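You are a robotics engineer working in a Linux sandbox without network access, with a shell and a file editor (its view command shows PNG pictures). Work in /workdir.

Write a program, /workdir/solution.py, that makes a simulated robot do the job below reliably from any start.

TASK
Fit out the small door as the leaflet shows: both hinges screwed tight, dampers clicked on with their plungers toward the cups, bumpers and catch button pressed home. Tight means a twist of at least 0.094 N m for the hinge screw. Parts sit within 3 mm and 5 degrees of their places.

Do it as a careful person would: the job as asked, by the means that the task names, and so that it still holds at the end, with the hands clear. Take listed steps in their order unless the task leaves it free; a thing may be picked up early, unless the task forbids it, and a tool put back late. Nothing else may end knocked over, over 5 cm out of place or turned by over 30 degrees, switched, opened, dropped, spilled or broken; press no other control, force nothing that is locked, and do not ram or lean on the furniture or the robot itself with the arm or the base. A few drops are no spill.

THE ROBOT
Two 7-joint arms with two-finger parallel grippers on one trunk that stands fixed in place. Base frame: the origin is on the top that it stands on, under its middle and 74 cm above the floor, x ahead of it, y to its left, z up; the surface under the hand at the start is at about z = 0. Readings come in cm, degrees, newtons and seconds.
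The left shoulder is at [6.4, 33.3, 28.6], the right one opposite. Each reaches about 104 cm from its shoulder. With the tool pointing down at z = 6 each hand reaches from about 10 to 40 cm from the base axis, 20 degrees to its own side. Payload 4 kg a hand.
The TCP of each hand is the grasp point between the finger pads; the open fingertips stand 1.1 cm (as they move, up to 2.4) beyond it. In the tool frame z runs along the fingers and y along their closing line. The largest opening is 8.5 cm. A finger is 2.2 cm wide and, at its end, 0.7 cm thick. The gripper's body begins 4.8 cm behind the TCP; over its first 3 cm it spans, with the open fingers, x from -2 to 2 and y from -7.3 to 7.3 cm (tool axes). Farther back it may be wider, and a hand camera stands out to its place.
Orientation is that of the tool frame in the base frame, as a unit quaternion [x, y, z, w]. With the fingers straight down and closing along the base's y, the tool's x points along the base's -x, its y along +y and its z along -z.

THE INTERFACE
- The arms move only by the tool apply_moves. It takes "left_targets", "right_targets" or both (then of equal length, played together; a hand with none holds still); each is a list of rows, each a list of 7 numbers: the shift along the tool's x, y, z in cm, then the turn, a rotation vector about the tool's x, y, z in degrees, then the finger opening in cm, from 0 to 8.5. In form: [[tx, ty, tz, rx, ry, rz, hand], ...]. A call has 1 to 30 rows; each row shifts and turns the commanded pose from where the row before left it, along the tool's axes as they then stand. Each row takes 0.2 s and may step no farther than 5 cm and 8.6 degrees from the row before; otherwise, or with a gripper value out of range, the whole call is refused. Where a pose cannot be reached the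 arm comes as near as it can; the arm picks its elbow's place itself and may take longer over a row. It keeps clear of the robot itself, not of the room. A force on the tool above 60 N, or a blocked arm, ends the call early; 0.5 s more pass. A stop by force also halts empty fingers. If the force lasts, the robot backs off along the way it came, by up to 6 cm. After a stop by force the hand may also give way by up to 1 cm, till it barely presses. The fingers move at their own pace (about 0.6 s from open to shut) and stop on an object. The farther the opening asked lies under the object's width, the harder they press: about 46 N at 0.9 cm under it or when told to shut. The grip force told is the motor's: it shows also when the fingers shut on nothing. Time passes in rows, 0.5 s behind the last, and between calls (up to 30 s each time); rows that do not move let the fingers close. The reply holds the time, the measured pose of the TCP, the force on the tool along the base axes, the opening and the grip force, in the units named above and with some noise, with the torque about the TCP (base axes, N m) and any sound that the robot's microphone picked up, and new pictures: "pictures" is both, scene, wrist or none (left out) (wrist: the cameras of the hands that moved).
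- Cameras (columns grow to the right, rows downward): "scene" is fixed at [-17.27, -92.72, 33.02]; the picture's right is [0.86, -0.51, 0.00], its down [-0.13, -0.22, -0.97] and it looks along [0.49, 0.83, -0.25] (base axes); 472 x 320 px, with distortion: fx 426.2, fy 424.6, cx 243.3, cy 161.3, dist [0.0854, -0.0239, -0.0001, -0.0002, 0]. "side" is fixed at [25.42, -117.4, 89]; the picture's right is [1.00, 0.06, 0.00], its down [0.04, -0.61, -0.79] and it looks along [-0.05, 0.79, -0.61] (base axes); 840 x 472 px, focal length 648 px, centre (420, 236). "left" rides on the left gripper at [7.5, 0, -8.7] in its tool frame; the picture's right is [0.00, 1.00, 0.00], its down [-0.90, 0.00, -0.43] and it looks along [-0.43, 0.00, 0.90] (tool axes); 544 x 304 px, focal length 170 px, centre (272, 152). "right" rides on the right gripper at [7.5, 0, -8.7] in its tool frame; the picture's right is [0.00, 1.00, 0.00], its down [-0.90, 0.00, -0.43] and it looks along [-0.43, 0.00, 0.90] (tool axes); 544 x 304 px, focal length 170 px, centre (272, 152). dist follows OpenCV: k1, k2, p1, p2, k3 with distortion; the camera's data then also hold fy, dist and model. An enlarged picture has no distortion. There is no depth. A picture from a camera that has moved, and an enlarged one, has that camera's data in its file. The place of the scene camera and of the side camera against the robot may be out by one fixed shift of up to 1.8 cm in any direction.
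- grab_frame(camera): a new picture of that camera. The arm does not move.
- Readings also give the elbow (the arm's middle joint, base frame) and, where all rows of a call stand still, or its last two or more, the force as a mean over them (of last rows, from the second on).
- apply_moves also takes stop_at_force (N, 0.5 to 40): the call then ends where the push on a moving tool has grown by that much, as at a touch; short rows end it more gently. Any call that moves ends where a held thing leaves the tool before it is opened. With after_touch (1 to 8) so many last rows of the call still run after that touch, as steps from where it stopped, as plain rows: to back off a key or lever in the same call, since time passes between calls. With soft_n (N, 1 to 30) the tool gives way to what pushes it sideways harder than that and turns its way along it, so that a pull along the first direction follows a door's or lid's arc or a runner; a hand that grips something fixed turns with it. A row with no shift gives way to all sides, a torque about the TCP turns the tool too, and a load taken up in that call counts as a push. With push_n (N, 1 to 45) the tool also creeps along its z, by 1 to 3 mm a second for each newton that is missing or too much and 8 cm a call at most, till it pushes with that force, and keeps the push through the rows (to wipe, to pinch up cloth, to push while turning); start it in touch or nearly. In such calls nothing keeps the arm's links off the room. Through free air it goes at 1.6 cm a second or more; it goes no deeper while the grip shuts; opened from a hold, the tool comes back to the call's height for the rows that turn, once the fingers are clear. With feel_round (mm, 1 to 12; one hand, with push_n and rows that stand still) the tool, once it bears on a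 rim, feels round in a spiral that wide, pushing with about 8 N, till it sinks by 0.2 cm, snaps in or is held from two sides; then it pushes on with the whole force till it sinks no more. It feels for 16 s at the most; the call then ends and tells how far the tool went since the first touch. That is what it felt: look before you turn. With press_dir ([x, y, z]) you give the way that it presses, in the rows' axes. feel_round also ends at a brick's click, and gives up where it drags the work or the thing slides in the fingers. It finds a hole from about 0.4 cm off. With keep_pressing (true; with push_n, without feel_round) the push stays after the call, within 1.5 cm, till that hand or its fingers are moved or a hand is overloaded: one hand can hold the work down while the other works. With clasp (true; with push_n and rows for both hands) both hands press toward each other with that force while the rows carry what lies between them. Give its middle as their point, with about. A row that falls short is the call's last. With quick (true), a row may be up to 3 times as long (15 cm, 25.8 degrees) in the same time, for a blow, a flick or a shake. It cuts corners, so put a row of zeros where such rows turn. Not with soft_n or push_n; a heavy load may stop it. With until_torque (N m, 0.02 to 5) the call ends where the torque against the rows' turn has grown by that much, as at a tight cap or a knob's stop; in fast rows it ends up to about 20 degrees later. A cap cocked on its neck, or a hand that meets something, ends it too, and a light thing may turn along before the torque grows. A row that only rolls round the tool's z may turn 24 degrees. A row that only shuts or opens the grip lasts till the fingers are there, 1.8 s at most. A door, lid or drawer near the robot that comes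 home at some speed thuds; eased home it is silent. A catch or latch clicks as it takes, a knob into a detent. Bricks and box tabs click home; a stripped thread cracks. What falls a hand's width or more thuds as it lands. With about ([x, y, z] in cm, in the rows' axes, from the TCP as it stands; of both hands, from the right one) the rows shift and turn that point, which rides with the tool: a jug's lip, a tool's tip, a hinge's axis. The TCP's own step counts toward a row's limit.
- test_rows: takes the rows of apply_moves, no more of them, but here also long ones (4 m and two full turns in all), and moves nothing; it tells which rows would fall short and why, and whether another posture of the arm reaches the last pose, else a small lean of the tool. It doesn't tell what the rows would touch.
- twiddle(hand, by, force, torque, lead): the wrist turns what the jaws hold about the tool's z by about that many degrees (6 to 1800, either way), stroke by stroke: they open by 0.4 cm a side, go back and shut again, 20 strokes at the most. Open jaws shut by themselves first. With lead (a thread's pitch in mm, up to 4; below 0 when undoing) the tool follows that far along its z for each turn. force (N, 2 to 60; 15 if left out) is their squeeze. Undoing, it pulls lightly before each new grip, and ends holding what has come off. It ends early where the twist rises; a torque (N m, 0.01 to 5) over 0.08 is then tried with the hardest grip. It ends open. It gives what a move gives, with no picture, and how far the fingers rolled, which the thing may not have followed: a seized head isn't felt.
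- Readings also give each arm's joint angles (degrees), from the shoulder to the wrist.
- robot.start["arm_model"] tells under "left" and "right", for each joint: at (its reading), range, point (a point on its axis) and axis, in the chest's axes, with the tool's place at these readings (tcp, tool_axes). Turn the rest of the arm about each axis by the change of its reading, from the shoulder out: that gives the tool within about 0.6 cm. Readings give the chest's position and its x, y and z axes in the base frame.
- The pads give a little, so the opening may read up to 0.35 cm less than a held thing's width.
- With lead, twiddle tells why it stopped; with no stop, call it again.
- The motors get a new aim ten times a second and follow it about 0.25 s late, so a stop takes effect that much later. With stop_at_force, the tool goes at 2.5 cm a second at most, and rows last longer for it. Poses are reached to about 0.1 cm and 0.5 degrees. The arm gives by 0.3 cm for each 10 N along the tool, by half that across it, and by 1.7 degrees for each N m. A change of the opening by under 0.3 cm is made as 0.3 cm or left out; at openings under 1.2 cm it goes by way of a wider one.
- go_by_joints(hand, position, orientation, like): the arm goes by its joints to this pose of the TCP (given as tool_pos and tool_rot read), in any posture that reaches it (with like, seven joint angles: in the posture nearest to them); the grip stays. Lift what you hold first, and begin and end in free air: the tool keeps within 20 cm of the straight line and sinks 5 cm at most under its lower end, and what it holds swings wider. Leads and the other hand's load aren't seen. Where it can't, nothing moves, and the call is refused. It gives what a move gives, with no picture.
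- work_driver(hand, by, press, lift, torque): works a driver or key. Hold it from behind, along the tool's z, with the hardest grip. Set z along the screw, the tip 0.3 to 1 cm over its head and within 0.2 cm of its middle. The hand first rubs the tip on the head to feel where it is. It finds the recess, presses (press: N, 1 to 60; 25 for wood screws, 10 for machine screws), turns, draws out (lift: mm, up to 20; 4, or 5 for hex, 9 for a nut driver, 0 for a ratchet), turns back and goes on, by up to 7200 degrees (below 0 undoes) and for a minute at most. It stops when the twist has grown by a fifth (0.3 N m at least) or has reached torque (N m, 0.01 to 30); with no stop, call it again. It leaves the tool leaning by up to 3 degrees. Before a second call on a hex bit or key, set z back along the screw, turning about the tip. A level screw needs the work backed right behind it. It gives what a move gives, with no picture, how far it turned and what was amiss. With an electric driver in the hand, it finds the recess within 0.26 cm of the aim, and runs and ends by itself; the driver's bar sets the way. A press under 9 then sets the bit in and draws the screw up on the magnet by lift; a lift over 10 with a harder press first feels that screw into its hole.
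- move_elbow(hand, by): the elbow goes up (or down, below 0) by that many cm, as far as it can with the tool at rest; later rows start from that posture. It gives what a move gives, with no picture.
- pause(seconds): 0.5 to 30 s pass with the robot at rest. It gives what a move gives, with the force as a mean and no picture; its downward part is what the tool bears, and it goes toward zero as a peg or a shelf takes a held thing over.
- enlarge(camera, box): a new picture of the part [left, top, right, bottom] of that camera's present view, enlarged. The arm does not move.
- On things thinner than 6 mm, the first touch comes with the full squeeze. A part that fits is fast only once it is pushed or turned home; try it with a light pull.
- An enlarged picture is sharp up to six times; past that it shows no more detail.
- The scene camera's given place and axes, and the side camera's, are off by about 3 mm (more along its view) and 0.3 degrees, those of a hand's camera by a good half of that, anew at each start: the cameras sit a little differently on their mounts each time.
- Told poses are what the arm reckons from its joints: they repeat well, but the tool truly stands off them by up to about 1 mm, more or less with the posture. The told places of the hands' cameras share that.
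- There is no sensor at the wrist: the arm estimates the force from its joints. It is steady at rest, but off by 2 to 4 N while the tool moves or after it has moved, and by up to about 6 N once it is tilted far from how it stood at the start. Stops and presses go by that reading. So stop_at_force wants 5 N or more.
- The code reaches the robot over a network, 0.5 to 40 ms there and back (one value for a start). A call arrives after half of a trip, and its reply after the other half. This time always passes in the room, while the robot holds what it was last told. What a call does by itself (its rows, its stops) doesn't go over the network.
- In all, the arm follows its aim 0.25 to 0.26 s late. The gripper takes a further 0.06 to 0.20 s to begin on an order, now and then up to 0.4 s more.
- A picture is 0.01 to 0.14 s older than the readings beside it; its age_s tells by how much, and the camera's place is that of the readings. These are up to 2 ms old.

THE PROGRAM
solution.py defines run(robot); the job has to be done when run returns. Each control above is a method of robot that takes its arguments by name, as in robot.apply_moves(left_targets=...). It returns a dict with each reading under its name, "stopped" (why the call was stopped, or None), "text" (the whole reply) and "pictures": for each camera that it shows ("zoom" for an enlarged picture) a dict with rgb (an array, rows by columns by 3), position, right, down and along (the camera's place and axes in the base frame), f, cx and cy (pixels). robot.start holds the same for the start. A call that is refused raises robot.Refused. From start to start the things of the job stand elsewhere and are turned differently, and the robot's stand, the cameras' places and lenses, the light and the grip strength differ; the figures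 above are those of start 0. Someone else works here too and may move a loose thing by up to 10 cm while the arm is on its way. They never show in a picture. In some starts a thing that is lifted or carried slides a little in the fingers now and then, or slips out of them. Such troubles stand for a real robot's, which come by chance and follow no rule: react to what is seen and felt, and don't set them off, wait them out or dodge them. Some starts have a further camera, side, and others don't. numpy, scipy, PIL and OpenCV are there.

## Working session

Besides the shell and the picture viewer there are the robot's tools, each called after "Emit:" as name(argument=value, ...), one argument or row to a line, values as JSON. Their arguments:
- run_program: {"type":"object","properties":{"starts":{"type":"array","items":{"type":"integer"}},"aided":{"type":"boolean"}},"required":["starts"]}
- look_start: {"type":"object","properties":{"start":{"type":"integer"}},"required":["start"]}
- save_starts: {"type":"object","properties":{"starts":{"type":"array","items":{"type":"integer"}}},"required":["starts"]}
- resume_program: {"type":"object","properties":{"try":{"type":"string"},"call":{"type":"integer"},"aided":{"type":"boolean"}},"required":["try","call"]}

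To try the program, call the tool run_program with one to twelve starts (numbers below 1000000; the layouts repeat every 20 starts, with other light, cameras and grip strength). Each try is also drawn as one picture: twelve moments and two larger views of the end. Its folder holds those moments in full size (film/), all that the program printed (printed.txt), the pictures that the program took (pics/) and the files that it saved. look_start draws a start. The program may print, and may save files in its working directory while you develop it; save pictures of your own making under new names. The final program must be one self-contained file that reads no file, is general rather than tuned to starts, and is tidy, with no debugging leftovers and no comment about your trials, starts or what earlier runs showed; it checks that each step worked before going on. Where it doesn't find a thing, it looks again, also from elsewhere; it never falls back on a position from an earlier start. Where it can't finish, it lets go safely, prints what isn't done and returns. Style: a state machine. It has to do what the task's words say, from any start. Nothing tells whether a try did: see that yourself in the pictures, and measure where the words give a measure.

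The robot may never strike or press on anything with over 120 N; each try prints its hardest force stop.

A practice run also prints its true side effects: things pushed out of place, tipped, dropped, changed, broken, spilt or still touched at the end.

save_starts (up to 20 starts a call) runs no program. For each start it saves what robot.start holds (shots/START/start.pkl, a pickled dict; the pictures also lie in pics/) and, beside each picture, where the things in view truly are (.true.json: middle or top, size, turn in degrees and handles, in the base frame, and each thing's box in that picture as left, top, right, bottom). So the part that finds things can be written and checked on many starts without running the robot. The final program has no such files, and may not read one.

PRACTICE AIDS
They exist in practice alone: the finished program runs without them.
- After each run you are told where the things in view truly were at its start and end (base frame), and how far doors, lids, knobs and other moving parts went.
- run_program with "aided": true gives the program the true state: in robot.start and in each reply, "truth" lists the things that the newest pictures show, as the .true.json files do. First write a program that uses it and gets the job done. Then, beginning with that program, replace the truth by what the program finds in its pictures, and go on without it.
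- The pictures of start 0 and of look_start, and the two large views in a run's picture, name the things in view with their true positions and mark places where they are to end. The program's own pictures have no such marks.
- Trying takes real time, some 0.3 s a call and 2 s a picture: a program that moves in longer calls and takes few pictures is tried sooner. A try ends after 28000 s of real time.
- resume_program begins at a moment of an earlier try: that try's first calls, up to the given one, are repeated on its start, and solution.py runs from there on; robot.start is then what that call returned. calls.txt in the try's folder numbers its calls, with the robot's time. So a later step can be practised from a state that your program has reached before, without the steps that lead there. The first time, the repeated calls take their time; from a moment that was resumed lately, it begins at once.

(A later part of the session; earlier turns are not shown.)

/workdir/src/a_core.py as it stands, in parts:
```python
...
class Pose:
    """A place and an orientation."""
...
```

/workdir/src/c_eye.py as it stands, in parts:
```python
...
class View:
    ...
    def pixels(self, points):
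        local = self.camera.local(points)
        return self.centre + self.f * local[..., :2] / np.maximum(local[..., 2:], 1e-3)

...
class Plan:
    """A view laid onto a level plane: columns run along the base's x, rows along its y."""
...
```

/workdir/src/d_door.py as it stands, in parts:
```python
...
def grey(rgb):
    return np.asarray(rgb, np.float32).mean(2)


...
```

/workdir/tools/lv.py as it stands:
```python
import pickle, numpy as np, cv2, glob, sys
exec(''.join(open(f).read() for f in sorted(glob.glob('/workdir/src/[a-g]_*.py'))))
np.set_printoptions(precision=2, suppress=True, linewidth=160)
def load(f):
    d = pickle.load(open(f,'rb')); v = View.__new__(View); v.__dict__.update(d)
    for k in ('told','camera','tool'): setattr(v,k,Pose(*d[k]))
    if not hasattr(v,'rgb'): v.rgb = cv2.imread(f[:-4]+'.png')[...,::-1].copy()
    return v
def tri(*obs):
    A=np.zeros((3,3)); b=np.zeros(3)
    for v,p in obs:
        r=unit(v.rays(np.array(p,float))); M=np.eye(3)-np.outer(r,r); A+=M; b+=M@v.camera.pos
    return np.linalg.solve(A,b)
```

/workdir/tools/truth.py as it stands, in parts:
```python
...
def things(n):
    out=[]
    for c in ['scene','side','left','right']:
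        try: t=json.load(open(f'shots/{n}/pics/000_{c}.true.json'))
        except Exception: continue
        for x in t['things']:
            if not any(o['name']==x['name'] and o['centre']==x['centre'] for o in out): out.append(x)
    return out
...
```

Emit:
run_program(
  starts=[31,32,33,34,35,36,37,38,39],
  aided=true,
)

```text
start 31: the program ran to its end; ended at 62 s after 82 calls; force stops 0; side effects: none; picture: runs/017_start31/film.png
truly, at the start (base frame, cm): small door middle [29.8, 0.5, 1.0], turned -83.0 degrees; soft-close hinge middle [31.7, 33.7, 2.4], turned -85.0 degrees; soft-close hinge middle [32.4, 25.3, 2.4], turned -85.0 degrees; clip-on damper middle [21.7, 32.8, 3.7], turned -85.0 degrees; clip-on damper middle [22.5, 24.4, 3.7], turned -85.0 degrees; hinge screw middle [18.5, -21.5, 2.3], turned -90.0 degrees; hinge screw middle [17.8, -40.7, 0.3], turned -153.0 degrees; hinge screw middle [11.4, -40.7, 0.3], turned -147.0 degrees; hinge screw middle [14.0, -24.7, 0.3], turned 112.0 degrees; push-in bumper middle [27.4, -18.4, 0.6], turned 30.0 degrees; push-in bumper middle [20.5, -37.2, 0.6], turned 157.0 degrees; catch button middle [29.8, -23.4, 0.8], turned -174.0 degrees; electric cross screwdriver middle [34.2, -23.4, 15.9], turned -88.0 degrees; cross screwdriver middle [34.7, -31.9, 10.1], turned -88.0 degrees; way bar (green end pushed in: it drives in; red: o middle [33.8, -23.4, 10.8], slid to 0.5 (shut -0.5, open 0.5); electric cross screwdriver shaft middle [34.3, -23.3, 5.5], turned to 0.0 degrees (shut 0.0, open 360.0)
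truly, at the end (base frame, cm): small door middle [29.8, 0.5, 1.0], turned -83.0 degrees; soft-close hinge middle [31.7, 33.7, 2.4], turned -85.0 degrees; soft-close hinge middle [32.4, 25.3, 2.4], turned -85.0 degrees; clip-on damper middle [21.7, 32.8, 3.7], turned -85.0 degrees; clip-on damper middle [22.5, 24.4, 3.7], turned -85.0 degrees; hinge screw middle [18.5, -21.5, 2.3], turned -90.0 degrees; hinge screw middle [17.8, -40.7, 0.3], turned -153.0 degrees; hinge screw middle [11.4, -40.7, 0.3], turned -147.0 degrees; hinge screw middle [14.0, -24.7, 0.3], turned 112.0 degrees; push-in bumper middle [27.4, -18.4, 0.6], turned 30.0 degrees; push-in bumper middle [20.5, -37.2, 0.6], turned 157.0 degrees; catch button middle [29.8, -23.4, 0.8], turned -174.0 degrees; electric cross screwdriver middle [34.2, -23.4, 15.9], turned -88.0 degrees; cross screwdriver middle [34.7, -31.9, 10.1], turned -88.0 degrees; way bar (green end pushed in: it drives in; red: o middle [33.8, -23.4, 10.8], slid to 0.5 (shut -0.5, open 0.5); tool block middle [34.5, -27.5, 3.5], turned -88.0 degrees
truly, parts that move: way bar (green end pushed in: it drives in; red: o slides from -5 (shut) to 5 (open) mm: 5 at the start, 5 to 5 on the way, 5 at the end; electric cross screwdriver shaft turns from 0 (shut) to 360 (open) degrees: 0 at the start, 0 to 0 on the way, 0 at the end

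start 32: the program ran to its end; ended at 67 s after 83 calls; force stops 0; side effects: none; picture: runs/017_start32/film.png
truly, at the start (base frame, cm): small door middle [30.3, -3.0, 1.0], turned 173.0 degrees; soft-close hinge middle [35.7, 35.5, 2.2], turned 19.0 degrees; soft-close hinge middle [37.9, 23.4, 2.4], turned -85.0 degrees; clip-on damper middle [27.1, 30.9, 3.7], turned -85.0 degrees; clip-on damper middle [27.9, 22.5, 3.7], turned -85.0 degrees; hinge screw middle [21.5, -39.9, 0.3], turned -172.0 degrees; hinge screw middle [18.5, -35.5, 0.3], turned 105.0 degrees; hinge screw middle [23.5, -29.5, 2.3], turned -90.0 degrees; hinge screw middle [17.6, -30.0, 0.4], turned 79.0 degrees; push-in bumper middle [28.8, -22.5, 2.3], turned -90.0 degrees; push-in bumper middle [36.6, -36.2, 0.5], turned -20.0 degrees; catch button middle [28.8, -32.5, 2.3], turned -90.0 degrees; electric cross screwdriver middle [43.8, -26.3, 15.9], turned -104.0 degrees; cross screwdriver middle [41.9, -34.6, 10.1], turned -104.0 degrees; door leaflet middle [60.9, 0.5, 13.3], turned -92.0 degrees; way bar (green end pushed in: it drives in; red: o middle [43.3, -26.1, 10.8], slid to 0.5 (shut -0.5, open 0.5)
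truly, at the end (base frame, cm): small door middle [30.3, -3.0, 1.0], turned 173.0 degrees; soft-close hinge middle [35.7, 35.5, 2.2], turned 19.0 degrees; soft-close hinge middle [37.9, 23.4, 2.4], turned -85.0 degrees; clip-on damper middle [27.1, 30.9, 3.7], turned -85.0 degrees; clip-on damper middle [27.9, 22.5, 3.7], turned -85.0 degrees; hinge screw middle [21.5, -39.9, 0.3], turned -172.0 degrees; hinge screw middle [18.5, -35.5, 0.3], turned 105.0 degrees; hinge screw middle [23.5, -29.5, 2.3], turned -90.0 degrees; hinge screw middle [17.6, -30.0, 0.4], turned 79.0 degrees; push-in bumper middle [28.8, -22.5, 2.3], turned -90.0 degrees; push-in bumper middle [36.6, -36.2, 0.5], turned -20.0 degrees; catch button middle [28.8, -32.5, 2.3], turned -90.0 degrees; electric cross screwdriver middle [43.8, -26.3, 15.9], turned -104.0 degrees; cross screwdriver middle [41.9, -34.6, 10.1], turned -104.0 degrees; way bar (green end pushed in: it drives in; red: o middle [43.3, -26.1, 10.8], slid to 0.5 (shut -0.5, open 0.5); electric cross screwdriver shaft middle [43.9, -26.2, 5.5], turned to 0.0 degrees (shut 0.0, open 360.0)
truly, parts that move: way bar (green end pushed in: it drives in; red: o slides from -5 (shut) to 5 (open) mm: 5 at the start, 5 to 5 on the way, 5 at the end; electric cross screwdriver shaft turns from 0 (shut) to 360 (open) degrees: 0 at the start, 0 to 0 on the way, 0 at the end

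start 33: the program ran to its end; ended at 61 s after 82 calls; force stops 0; side effects: none; picture: runs/017_start33/film.png
truly, at the start (base frame, cm): small door middle [32.6, 5.6, 1.0], turned -93.0 degrees; soft-close hinge middle [31.2, 36.0, 2.4], turned -89.0 degrees; soft-close hinge middle [31.3, 27.6, 2.4], turned -89.0 degrees; clip-on damper middle [21.1, 35.9, 3.7], turned -89.0 degrees; clip-on damper middle [21.3, 27.5, 3.7], turned -89.0 degrees; hinge screw middle [18.5, -16.5, 2.3], turned -90.0 degrees; hinge screw middle [18.5, -20.5, 2.3], turned -90.0 degrees; hinge screw middle [18.6, -36.1, 0.3], turned -110.0 degrees; hinge screw middle [13.1, -27.9, 0.3], turned -48.0 degrees; push-in bumper middle [23.8, -17.5, 2.3], turned -90.0 degrees; push-in bumper middle [23.8, -22.5, 2.3], turned -90.0 degrees; catch button middle [15.8, -13.1, 0.6], turned -45.0 degrees; electric cross screwdriver middle [37.0, -22.0, 15.9], turned -99.0 degrees; way bar (green end pushed in: it drives in; red: o middle [36.6, -21.9, 10.8], slid to 0.5 (shut -0.5, open 0.5); cross screwdriver middle [35.8, -30.4, 10.1], turned -99.0 degrees; electric cross screwdriver shaft middle [37.1, -21.9, 5.5], turned to 0.0 degrees (shut 0.0, open 360.0)
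truly, at the end (base frame, cm): small door middle [32.6, 5.6, 1.0], turned -93.0 degrees; soft-close hinge middle [31.2, 36.0, 2.4], turned -89.0 degrees; soft-close hinge middle [31.3, 27.6, 2.4], turned -89.0 degrees; clip-on damper middle [21.1, 35.9, 3.7], turned -89.0 degrees; clip-on damper middle [21.3, 27.5, 3.7], turned -89.0 degrees; hinge screw middle [18.5, -16.5, 2.3], turned -90.0 degrees; hinge screw middle [18.5, -20.5, 2.3], turned -90.0 degrees; hinge screw middle [18.6, -36.1, 0.3], turned -110.0 degrees; hinge screw middle [13.1, -27.9, 0.3], turned -48.0 degrees; push-in bumper middle [23.8, -17.5, 2.3], turned -90.0 degrees; push-in bumper middle [23.8, -22.5, 2.3], turned -90.0 degrees; catch button middle [15.8, -13.1, 0.6], turned -45.0 degrees; electric cross screwdriver middle [37.0, -22.0, 15.9], turned -99.0 degrees; cross screwdriver middle [35.8, -30.4, 10.1], turned -99.0 degrees; way bar (green end pushed in: it drives in; red: o middle [36.6, -21.9, 10.8], slid to 0.5 (shut -0.5, open 0.5); electric cross screwdriver shaft middle [37.1, -21.9, 5.5], turned to 0.0 degrees (shut 0.0, open 360.0)
truly, parts that move: way bar (green end pushed in: it drives in; red: o slides from -5 (shut) to 5 (open) mm: 5 at the start, 5 to 5 on the way, 5 at the end; electric cross screwdriver shaft turns from 0 (shut) to 360 (open) degrees: 0 at the start, 0 to 0 on the way, 0 at the end

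start 34: the program ran to its end; ended at 63 s after 82 calls; force stops 0; side effects: none; picture: runs/017_start34/film.png
truly, at the start (base frame, cm): small door middle [31.1, -2.2, 1.0], turned 1.0 degrees; soft-close hinge middle [35.8, 26.5, 2.4], turned -86.0 degrees; soft-close hinge middle [36.4, 18.1, 2.4], turned -86.0 degrees; clip-on damper middle [25.8, 25.8, 3.7], turned -86.0 degrees; clip-on damper middle [26.3, 17.4, 3.7], turned -86.0 degrees; hinge screw middle [17.0, -43.6, 0.3], turned -58.0 degrees; hinge screw middle [24.0, -45.7, 0.3], turned -4.0 degrees; hinge screw middle [17.8, -28.1, 0.3], turned -87.0 degrees; hinge screw middle [19.6, -35.0, 0.3], turned -65.0 degrees; push-in bumper middle [29.0, -23.0, 0.6], turned -168.0 degrees; push-in bumper middle [32.1, -28.5, 0.8], turned 51.0 degrees; catch button middle [32.5, -40.7, 0.6], turned -169.0 degrees; cross screwdriver middle [39.3, -35.2, 10.1], turned -97.0 degrees; electric cross screwdriver middle [40.2, -26.7, 15.9], turned -97.0 degrees; way bar (green end pushed in: it drives in; red: o middle [39.8, -26.6, 10.8], slid to 0.5 (shut -0.5, open 0.5); door leaflet middle [60.9, -1.5, 13.3], turned -86.0 degrees
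truly, at the end (base frame, cm): small door middle [31.1, -2.2, 1.0], turned 1.0 degrees; soft-close hinge middle [35.8, 26.5, 2.4], turned -86.0 degrees; soft-close hinge middle [36.4, 18.1, 2.4], turned -86.0 degrees; clip-on damper middle [25.8, 25.8, 3.7], turned -86.0 degrees; clip-on damper middle [26.3, 17.4, 3.7], turned -86.0 degrees; hinge screw middle [17.0, -43.6, 0.3], turned -58.0 degrees; hinge screw middle [24.0, -45.7, 0.3], turned -4.0 degrees; hinge screw middle [17.8, -28.1, 0.3], turned -87.0 degrees; hinge screw middle [19.6, -35.0, 0.3], turned -65.0 degrees; push-in bumper middle [29.0, -23.0, 0.6], turned -168.0 degrees; push-in bumper middle [32.1, -28.5, 0.8], turned 51.0 degrees; catch button middle [32.5, -40.7, 0.6], turned -169.0 degrees; electric cross screwdriver middle [40.2, -26.7, 15.9], turned -97.0 degrees; cross screwdriver middle [39.3, -35.2, 10.1], turned -97.0 degrees; way bar (green end pushed in: it drives in; red: o middle [39.8, -26.6, 10.8], slid to 0.5 (shut -0.5, open 0.5); tool block middle [39.8, -30.8, 3.5], turned -97.0 degrees
truly, parts that move: way bar (green end pushed in: it drives in; red: o slides from -5 (shut) to 5 (open) mm: 5 at the start, 5 to 5 on the way, 5 at the end

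start 35: the program ran to its end; ended at 67 s after 82 calls; force stops 0; side effects: none; picture: runs/017_start35/film.png
truly, at the start (base frame, cm): small door middle [20.2, 5.8, 1.0], turned 92.0 degrees; soft-close hinge middle [31.2, 37.5, 2.4], turned -93.0 degrees; soft-close hinge middle [30.8, 29.1, 2.4], turned -93.0 degrees; clip-on damper middle [21.2, 38.1, 3.7], turned -93.0 degrees; clip-on damper middle [20.8, 29.7, 3.7], turned -93.0 degrees; hinge screw middle [11.1, -24.0, 0.3], turned 176.0 degrees; hinge screw middle [13.4, -27.0, 0.3], turned -60.0 degrees; hinge screw middle [11.3, -19.9, 0.3], turned 148.0 degrees; hinge screw middle [18.3, -29.0, 2.3], turned -92.0 degrees; push-in bumper middle [18.9, -12.9, 0.6], turned 166.0 degrees; push-in bumper middle [23.8, -23.2, 2.3], turned -92.0 degrees; catch button middle [29.9, -23.6, 0.8], turned 166.0 degrees; electric cross screwdriver middle [35.2, -18.0, 15.9], turned -97.0 degrees; way bar (green end pushed in: it drives in; red: o middle [34.8, -17.9, 10.8], slid to 0.5 (shut -0.5, open 0.5); cross screwdriver middle [34.2, -26.5, 10.1], turned -97.0 degrees; electric cross screwdriver shaft middle [35.3, -17.9, 5.5], turned to 0.0 degrees (shut 0.0, open 360.0)
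truly, at the end (base frame, cm): small door middle [20.2, 5.8, 1.0], turned 92.0 degrees; soft-close hinge middle [31.2, 37.5, 2.4], turned -93.0 degrees; soft-close hinge middle [30.8, 29.1, 2.4], turned -93.0 degrees; clip-on damper middle [21.2, 38.1, 3.7], turned -93.0 degrees; clip-on damper middle [20.8, 29.7, 3.7], turned -93.0 degrees; hinge screw middle [11.1, -24.0, 0.3], turned 176.0 degrees; hinge screw middle [13.4, -27.0, 0.3], turned -60.0 degrees; hinge screw middle [11.3, -19.9, 0.3], turned 148.0 degrees; hinge screw middle [18.3, -29.0, 2.3], turned -92.0 degrees; push-in bumper middle [18.9, -12.9, 0.6], turned 166.0 degrees; push-in bumper middle [23.8, -23.2, 2.3], turned -92.0 degrees; catch button middle [29.9, -23.6, 0.8], turned 166.0 degrees; cross screwdriver middle [34.2, -26.5, 10.1], turned -97.0 degrees; electric cross screwdriver middle [35.2, -18.0, 15.9], turned -97.0 degrees; way bar (green end pushed in: it drives in; red: o middle [34.8, -17.9, 10.8], slid to 0.5 (shut -0.5, open 0.5); electric cross screwdriver shaft middle [35.3, -17.9, 5.5], turned to 0.0 degrees (shut 0.0, open 360.0)
truly, parts that move: way bar (green end pushed in: it drives in; red: o slides from -5 (shut) to 5 (open) mm: 5 at the start, 5 to 5 on the way, 5 at the end; electric cross screwdriver shaft turns from 0 (shut) to 360 (open) degrees: 0 at the start, 0 to 0 on the way, 0 at the end

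start 36: the program ran to its end; ended at 65 s after 81 calls; force stops 0; side effects: none; picture: runs/017_start36/film.png
truly, at the start (base frame, cm): small door middle [33.3, 1.1, 1.0], turned -90.0 degrees; soft-close hinge middle [40.8, 33.4, 2.4], turned -80.0 degrees; soft-close hinge middle [42.3, 25.2, 2.4], turned -80.0 degrees; clip-on damper middle [30.9, 31.6, 3.7], turned -80.0 degrees; clip-on damper middle [32.4, 23.3, 3.7], turned -80.0 degrees; hinge screw middle [20.5, -37.2, 0.3], turned 51.0 degrees; hinge screw middle [18.6, -23.2, 0.3], turned 91.0 degrees; hinge screw middle [19.2, -41.0, 0.3], turned -54.0 degrees; hinge screw middle [16.3, -39.0, 0.3], turned -163.0 degrees; push-in bumper middle [28.8, -22.5, 2.3], turned -90.0 degrees; push-in bumper middle [28.8, -27.5, 2.3], turned -90.0 degrees; catch button middle [17.0, -20.6, 0.8], turned -64.0 degrees; electric cross screwdriver middle [44.8, -23.5, 15.9], turned -106.0 degrees; cross screwdriver middle [42.5, -31.7, 10.1], turned -106.0 degrees; way bar (green end pushed in: it drives in; red: o middle [44.4, -23.4, 10.8], slid to 0.5 (shut -0.5, open 0.5); electric cross screwdriver shaft middle [44.9, -23.5, 5.5], turned to 0.0 degrees (shut 0.0, open 360.0)
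truly, at the end (base frame, cm): small door middle [33.3, 1.1, 1.0], turned -90.0 degrees; soft-close hinge middle [40.8, 33.4, 2.4], turned -80.0 degrees; soft-close hinge middle [42.3, 25.2, 2.4], turned -80.0 degrees; clip-on damper middle [30.9, 31.6, 3.7], turned -80.0 degrees; clip-on damper middle [32.4, 23.3, 3.7], turned -80.0 degrees; hinge screw middle [20.5, -37.2, 0.3], turned 51.0 degrees; hinge screw middle [18.6, -23.2, 0.3], turned 91.0 degrees; hinge screw middle [19.2, -41.0, 0.3], turned -54.0 degrees; hinge screw middle [16.3, -39.0, 0.3], turned -163.0 degrees; push-in bumper middle [28.8, -22.5, 2.3], turned -90.0 degrees; push-in bumper middle [28.8, -27.5, 2.3], turned -90.0 degrees; catch button middle [17.0, -20.6, 0.8], turned -64.0 degrees; electric cross screwdriver middle [44.8, -23.5, 15.9], turned -106.0 degrees; cross screwdriver middle [42.5, -31.7, 10.1], turned -106.0 degrees; way bar (green end pushed in: it drives in; red: o middle [44.4, -23.4, 10.8], slid to 0.5 (shut -0.5, open 0.5); tool block middle [43.8, -27.5, 3.5], turned -106.0 degrees
truly, parts that move: way bar (green end pushed in: it drives in; red: o slides from -5 (shut) to 5 (open) mm: 5 at the start, 5 to 5 on the way, 5 at the end; electric cross screwdriver shaft turns from 0 (shut) to 360 (open) degrees: 0 at the start, 0 to 0 on the way, 0 at the end

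start 37: the program ran to its end; ended at 64 s after 82 calls; force stops 0; side effects: none; picture: runs/017_start37/film.png
truly, at the start (base frame, cm): small door middle [31.3, -9.5, 1.0], turned -93.0 degrees; soft-close hinge middle [36.6, 25.3, 2.4], turned -101.0 degrees; soft-close hinge middle [35.0, 17.0, 2.4], turned -101.0 degrees; clip-on damper middle [26.7, 27.1, 3.7], turned -101.0 degrees; clip-on damper middle [25.2, 18.9, 3.7], turned -101.0 degrees; hinge screw middle [16.7, -34.5, 0.3], turned -96.0 degrees; hinge screw middle [23.2, -41.3, 2.3], turned -91.0 degrees; hinge screw middle [23.7, -51.5, 0.3], turned -149.0 degrees; push-in bumper middle [28.5, -39.3, 2.3], turned -91.0 degrees; catch button middle [28.5, -44.3, 2.3], turned -91.0 degrees; electric cross screwdriver middle [42.7, -35.7, 15.9], turned -86.0 degrees; cross screwdriver middle [43.4, -44.2, 10.1], turned -86.0 degrees; door leaflet middle [60.6, -6.8, 13.3], turned -93.0 degrees; way bar (green end pushed in: it drives in; red: o middle [42.2, -35.7, 10.8], slid to 0.5 (shut -0.5, open 0.5); electric cross screwdriver shaft middle [42.8, -35.6, 5.5], turned to 0.0 degrees (shut 0.0, open 360.0); tool block middle [43.1, -39.8, 3.5], turned -86.0 degrees
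truly, at the end (base frame, cm): small door middle [31.3, -9.5, 1.0], turned -93.0 degrees; soft-close hinge middle [36.6, 25.3, 2.4], turned -101.0 degrees; soft-close hinge middle [35.0, 17.0, 2.4], turned -101.0 degrees; clip-on damper middle [26.7, 27.1, 3.7], turned -101.0 degrees; clip-on damper middle [25.2, 18.9, 3.7], turned -101.0 degrees; hinge screw middle [16.7, -34.5, 0.3], turned -96.0 degrees; hinge screw middle [23.2, -41.3, 2.3], turned -91.0 degrees; hinge screw middle [23.7, -51.5, 0.3], turned -149.0 degrees; push-in bumper middle [27.2, -29.9, 0.6], turned 97.0 degrees; push-in bumper middle [28.5, -39.3, 2.3], turned -91.0 degrees; catch button middle [28.5, -44.3, 2.3], turned -91.0 degrees; electric cross screwdriver middle [42.7, -35.7, 15.9], turned -86.0 degrees; way bar (green end pushed in: it drives in; red: o middle [42.2, -35.7, 10.8], slid to 0.5 (shut -0.5, open 0.5); cross screwdriver middle [43.4, -44.2, 10.1], turned -86.0 degrees; electric cross screwdriver shaft middle [42.8, -35.6, 5.5], turned to 0.0 degrees (shut 0.0, open 360.0); tool block middle [43.1, -39.8, 3.5], turned -86.0 degrees
truly, parts that move: way bar (green end pushed in: it drives in; red: o slides from -5 (shut) to 5 (open) mm: 5 at the start, 5 to 5 on the way, 5 at the end; electric cross screwdriver shaft turns from 0 (shut) to 360 (open) degrees: 0 at the start, 0 to 0 on the way, 0 at the end

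start 38: the program ran to its end; ended at 72 s after 85 calls; force stops 0; side effects: none; picture: runs/017_start38/film.png
truly, at the start (base frame, cm): small door middle [32.0, -10.8, 1.0], turned -153.0 degrees; soft-close hinge middle [35.4, 24.8, 2.2], turned 21.0 degrees; soft-close hinge middle [35.2, 12.4, 2.4], turned -93.0 degrees; clip-on damper middle [25.6, 21.3, 3.7], turned -93.0 degrees; clip-on damper middle [25.2, 13.0, 3.7], turned -93.0 degrees; hinge screw middle [16.0, -46.0, 0.3], turned -162.0 degrees; hinge screw middle [16.6, -37.8, 0.3], turned -122.0 degrees; hinge screw middle [18.6, -34.0, 0.3], turned -147.0 degrees; hinge screw middle [19.9, -48.3, 0.3], turned -57.0 degrees; push-in bumper middle [28.8, -32.5, 2.3], turned -90.0 degrees; push-in bumper middle [32.6, -38.3, 0.6], turned 13.0 degrees; catch button middle [30.7, -49.3, 0.8], turned -22.0 degrees; cross screwdriver middle [41.2, -43.9, 10.1], turned -81.0 degrees; electric cross screwdriver middle [39.8, -35.5, 15.9], turned -81.0 degrees; door leaflet middle [61.7, -1.6, 13.3], turned -89.0 degrees; way bar (green end pushed in: it drives in; red: o middle [39.3, -35.5, 10.8], slid to 0.5 (shut -0.5, open 0.5)
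truly, at the end (base frame, cm): small door middle [32.0, -10.8, 1.0], turned -153.0 degrees; soft-close hinge middle [35.4, 24.8, 2.2], turned 21.0 degrees; soft-close hinge middle [35.2, 12.4, 2.4], turned -93.0 degrees; clip-on damper middle [25.6, 21.3, 3.7], turned -93.0 degrees; clip-on damper middle [25.2, 13.0, 3.7], turned -93.0 degrees; hinge screw middle [16.0, -46.0, 0.3], turned -162.0 degrees; hinge screw middle [16.6, -37.8, 0.3], turned -122.0 degrees; hinge screw middle [18.6, -34.0, 0.3], turned -147.0 degrees; hinge screw middle [19.9, -48.3, 0.3], turned -57.0 degrees; push-in bumper middle [28.8, -32.5, 2.3], turned -90.0 degrees; push-in bumper middle [32.6, -38.3, 0.6], turned 13.0 degrees; catch button middle [30.7, -49.3, 0.8], turned -22.0 degrees; electric cross screwdriver middle [39.8, -35.5, 15.9], turned -81.0 degrees; way bar (green end pushed in: it drives in; red: o middle [39.3, -35.5, 10.8], slid to 0.5 (shut -0.5, open 0.5); cross screwdriver middle [41.2, -43.9, 10.1], turned -81.0 degrees; electric cross screwdriver shaft middle [39.8, -35.4, 5.5], turned to 0.0 degrees (shut 0.0, open 360.0)
truly, parts that move: way bar (green end pushed in: it drives in; red: o slides from -5 (shut) to 5 (open) mm: 5 at the start, 5 to 5 on the way, 5 at the end; electric cross screwdriver shaft turns from 0 (shut) to 360 (open) degrees: 0 at the start, 0 to 0 on the way, 0 at the end
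  ! left None 11.57 83.9 [ 48.3  56.2   0.1  21.2 -11.1 117.8 -33.2]

start 39: the program ran to its end; ended at 70 s after 83 calls; force stops 0; side effects: none; picture: runs/017_start39/film.png
truly, at the start (base frame, cm): small door middle [30.1, -12.9, 1.0], turned -167.0 degrees; soft-close hinge middle [37.4, 24.8, 2.2], turned -11.0 degrees; soft-close hinge middle [36.5, 12.6, 2.4], turned -90.0 degrees; clip-on damper middle [26.5, 20.9, 3.7], turned -90.0 degrees; clip-on damper middle [26.5, 12.5, 3.7], turned -90.0 degrees; hinge screw middle [16.4, -45.9, 0.3], turned -123.0 degrees; hinge screw middle [15.7, -35.5, 0.3], turned 145.0 degrees; hinge screw middle [19.5, -40.2, 0.3], turned 66.0 degrees; hinge screw middle [22.9, -49.7, 0.3], turned -73.0 degrees; push-in bumper middle [28.8, -32.5, 2.3], turned -90.0 degrees; push-in bumper middle [30.2, -47.1, 0.6], turned 167.0 degrees; catch button middle [35.0, -40.6, 0.8], turned 64.0 degrees; cross screwdriver middle [40.1, -43.5, 10.1], turned -85.0 degrees; electric cross screwdriver middle [39.3, -35.0, 15.9], turned -85.0 degrees; way bar (green end pushed in: it drives in; red: o middle [38.9, -35.0, 10.8], slid to 0.5 (shut -0.5, open 0.5); door leaflet middle [60.8, -4.3, 13.3], turned -89.0 degrees
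truly, at the end (base frame, cm): small door middle [30.1, -12.9, 1.0], turned -167.0 degrees; soft-close hinge middle [37.4, 24.8, 2.2], turned -11.0 degrees; soft-close hinge middle [36.5, 12.6, 2.4], turned -90.0 degrees; clip-on damper middle [26.5, 20.9, 3.7], turned -90.0 degrees; clip-on damper middle [26.5, 12.5, 3.7], turned -90.0 degrees; hinge screw middle [16.4, -45.9, 0.3], turned -123.0 degrees; hinge screw middle [15.7, -35.5, 0.3], turned 145.0 degrees; hinge screw middle [19.5, -40.2, 0.3], turned 66.0 degrees; hinge screw middle [22.9, -49.7, 0.3], turned -73.0 degrees; push-in bumper middle [28.8, -32.5, 2.3], turned -90.0 degrees; push-in bumper middle [30.2, -47.1, 0.6], turned 167.0 degrees; catch button middle [35.0, -40.6, 0.8], turned 64.0 degrees; electric cross screwdriver middle [39.3, -35.0, 15.9], turned -85.0 degrees; way bar (green end pushed in: it drives in; red: o middle [38.9, -35.0, 10.8], slid to 0.5 (shut -0.5, open 0.5); cross screwdriver middle [40.1, -43.5, 10.1], turned -85.0 degrees; electric cross screwdriver shaft middle [39.4, -34.9, 5.5], turned to 0.0 degrees (shut 0.0, open 360.0)
truly, parts that move: way bar (green end pushed in: it drives in; red: o slides from -5 (shut) to 5 (open) mm: 5 at the start, 5 to 5 on the way, 5 at the end; electric cross screwdriver shaft turns from 0 (shut) to 360 (open) degrees: 0 at the start, 0 to 0 on the way, 0 at the end
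  ! left None 0.78 4.4 [ 47.3  57.7 -24.8  20.6   8.9 117.  -34.8]
```

```bash
cd /workdir; cat >> tools/lv.py <<'E'
def data(n):
    d = glob.glob(f'/workdir/runs/01[5-7]_start{n+20}')[0]; o = pickle.load(open(d+'/out.pkl','rb'))
    T = o['truth']
    sys.path.insert(0,'/workdir/tools'); import os; os.chdir('/workdir'); from truth import things
    for t in things(n):
        if not any(x['name']==t['name'] and np.linalg.norm(np.array(x['centre'])-t['centre'])<0.5 for x in T): T.append(t)
    def view(name):
        v = load(f'{d}/{name}.pkl'); arm = 'right' if name[0]=='R' or name[:2]=='cR' else 'left'
        if arm in o: v.camera = v.told @ Pose(*o[arm][:2])
        v.rgb = v.rgb.astype(np.float32)
        return v
    return o, (lambda name: [t for t in T if t['name'].startswith(name) and 'size' in t]), view
def mont(ims, cols, out='/workdir/view/a.png'):
    ims=[np.clip(i if i.ndim==3 else np.dstack([i]*3),0,255).astype(np.uint8) for i in ims]
    h=max(i.shape[0] for i in ims); w=max(i.shape[1] for i in ims)
    ims=[np.pad(i,((0,h-i.shape[0]+2),(0,w-i.shape[1]+2),(0,0))) for i in ims]
    while len(ims)%cols: ims.append(np.zeros_like(ims[0]))
    cv2.imwrite(out,np.vstack([np.hstack(ims[i:i+cols]) for i in range(0,len(ims),cols)])[...,::-1])
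def label(im, s):
    im=np.ascontiguousarray(np.clip(im if im.ndim==3 else np.dstack([im]*3),0,255).astype(np.uint8)); cv2.putText(im,str(s),(2,12),0,0.42,(255,255,0),1,cv2.LINE_AA); return im
E
python - <<'E'
exec(open('/workdir/tools/lv.py').read())
ims=[]
for n in range(20):
    o,T,view=data(n)
    print(n, [ (round(o[a][4],3), round(o[a][2][2],2)) if a in o else None for a in ('left','right')], len(T('hinge screw')), end=' | ')
    vs=[view('R1'),view('R2'),view('R3')]
    for t in (T('hinge screw')+[None]*4)[:4]+T('push')+T('catch'):
        if t is None: ims.append(np.zeros((80,80,3))); continue
        c=np.array(t['centre']); v=min(vs,key=lambda v:np.linalg.norm(v.camera.pos-c)+100*(not (20<v.pixels(c)[1]<v.rgb.shape[0]-20)))
        p=Plan(v,max(c[2],0.4)+(0.6 if c[2]>2 else 0),c,2.0,0.05); ims.append(p.rgb[:80,:80])
mont([cv2.resize(i,None,fx=1.4,fy=1.4,interpolation=cv2.INTER_CUBIC) for i in ims],14)
E
```

```text
0 [(np.float64(0.018), np.float64(1.81)), (np.float64(0.012), np.float64(1.88))] 4 | 1 [(np.float64(0.01), np.float64(1.87)), (np.float64(0.007), np.float64(1.89))] 4 | 2 [(np.float64(0.011), np.float64(1.86)), (np.float64(0.006), np.float64(1.87))] 4 | 3 [(np.float64(0.01), np.float64(1.89)), (np.float64(0.007), np.float64(1.82))] 4 | 4 [(np.float64(0.009), np.float64(1.93)), (np.float64(0.011), np.float64(1.88))] 4 | 5 [(np.float64(0.017), np.float64(1.99)), (np.float64(0.015), np.float64(1.83))] 4 | 6 [(np.float64(0.01), np.float64(1.83)), (np.float64(0.011), np.float64(1.89))] 4 | 7 [(np.float64(0.011), np.float64(1.87)), (np.float64(0.009), np.float64(1.85))] 4 | 8 [(np.float64(0.011), np.float64(1.81)), (np.float64(0.013), np.float64(1.86))] 4 | 9 [(np.float64(0.014), np.float64(1.84)), (np.float64(0.012), np.float64(1.87))] 4 | 10 [(np.float64(0.008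), np.float64(1.87)), (np.float64(0.014), np.float64(1.86))] 4 | 11 [(np.float64(0.012), np.float64(1.86)), (np.float64(0.009), np.float64(1.84))] 4 | 12 [(np.float64(0.022), np.float64(1.88)), (np.float64(0.012), np.float64(1.87))] 4 | 13 [(np.float64(0.018), np.float64(1.8)), (np.float64(0.014), np.float64(1.87))] 4 | 14 [(np.float64(0.009), np.float64(1.87)), (np.float64(0.014), np.float64(1.88))] 4 | 15 [(np.float64(0.014), np.float64(1.85)), (np.float64(0.007), np.float64(1.91))] 4 | 16 [(np.float64(0.008), np.float64(1.85)), (np.float64(0.014), np.float64(1.84))] 4 | 17 [(np.float64(0.023), np.float64(1.8)), (np.float64(0.017), np.float64(1.86))] 4 | 18 [(np.float64(0.006), np.float64(1.81)), (np.float64(0.016), np.float64(1.91))] 4 | 19 [(np.float64(0.02), np.float64(1.86)), (np.float64(0.005), np.float64(1.88))] 4 | 
```

View /workdir/view/a.png

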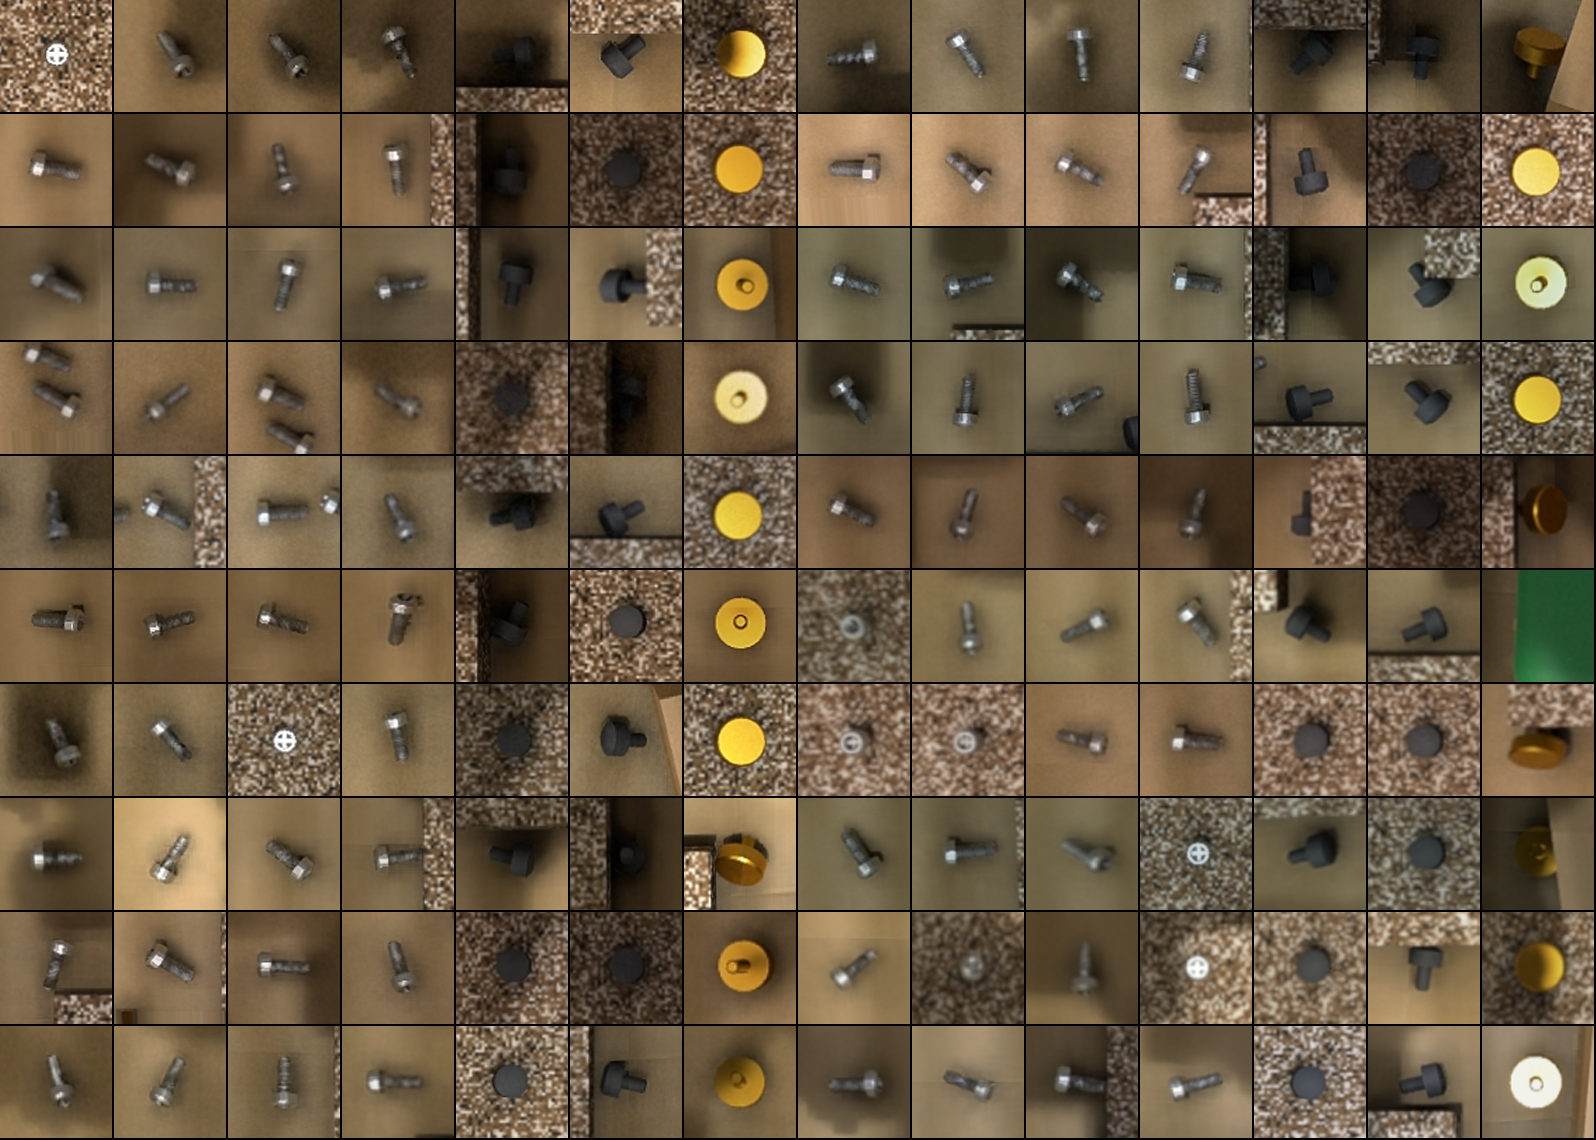

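```bash
cd /workdir; python - <<'E'
exec(open('/workdir/tools/lv.py').read())
ims=[]
for n,name in ((6,'R1'),(14,'R1'),(19,'R2'),(11,'R3')):
    o,T,view=data(n); v=view(name)
    p=Plan(v,0.5,(25,-31 if n!=19 else -38),(16,16),0.08)
    lg=np.log(cv2.GaussianBlur(p.rgb,(0,0),1.0)+4); warm=lg[...,0]-lg[...,2]; 
    w0=np.median(warm[p.seen]); print(n,w0)
    l=np.log(grey(p.rgb)+8); hp=np.abs(cv2.GaussianBlur(l,(0,0),0.7)-cv2.GaussianBlur(l,(0,0),2.0)); sp=cv2.medianBlur(np.clip(hp*2000,0,255).astype(np.uint8),9)
    ims+= [label(p.rgb,n), (warm-w0)*200+150, sp.astype(float)*1.5, (lg[...,1]-(lg[...,0]+lg[...,2])/2)*600+100]
mont(ims,4)
E
```

```text
6 0.604869
14 0.5420561
19 0.37745476
11 0.4818015
```

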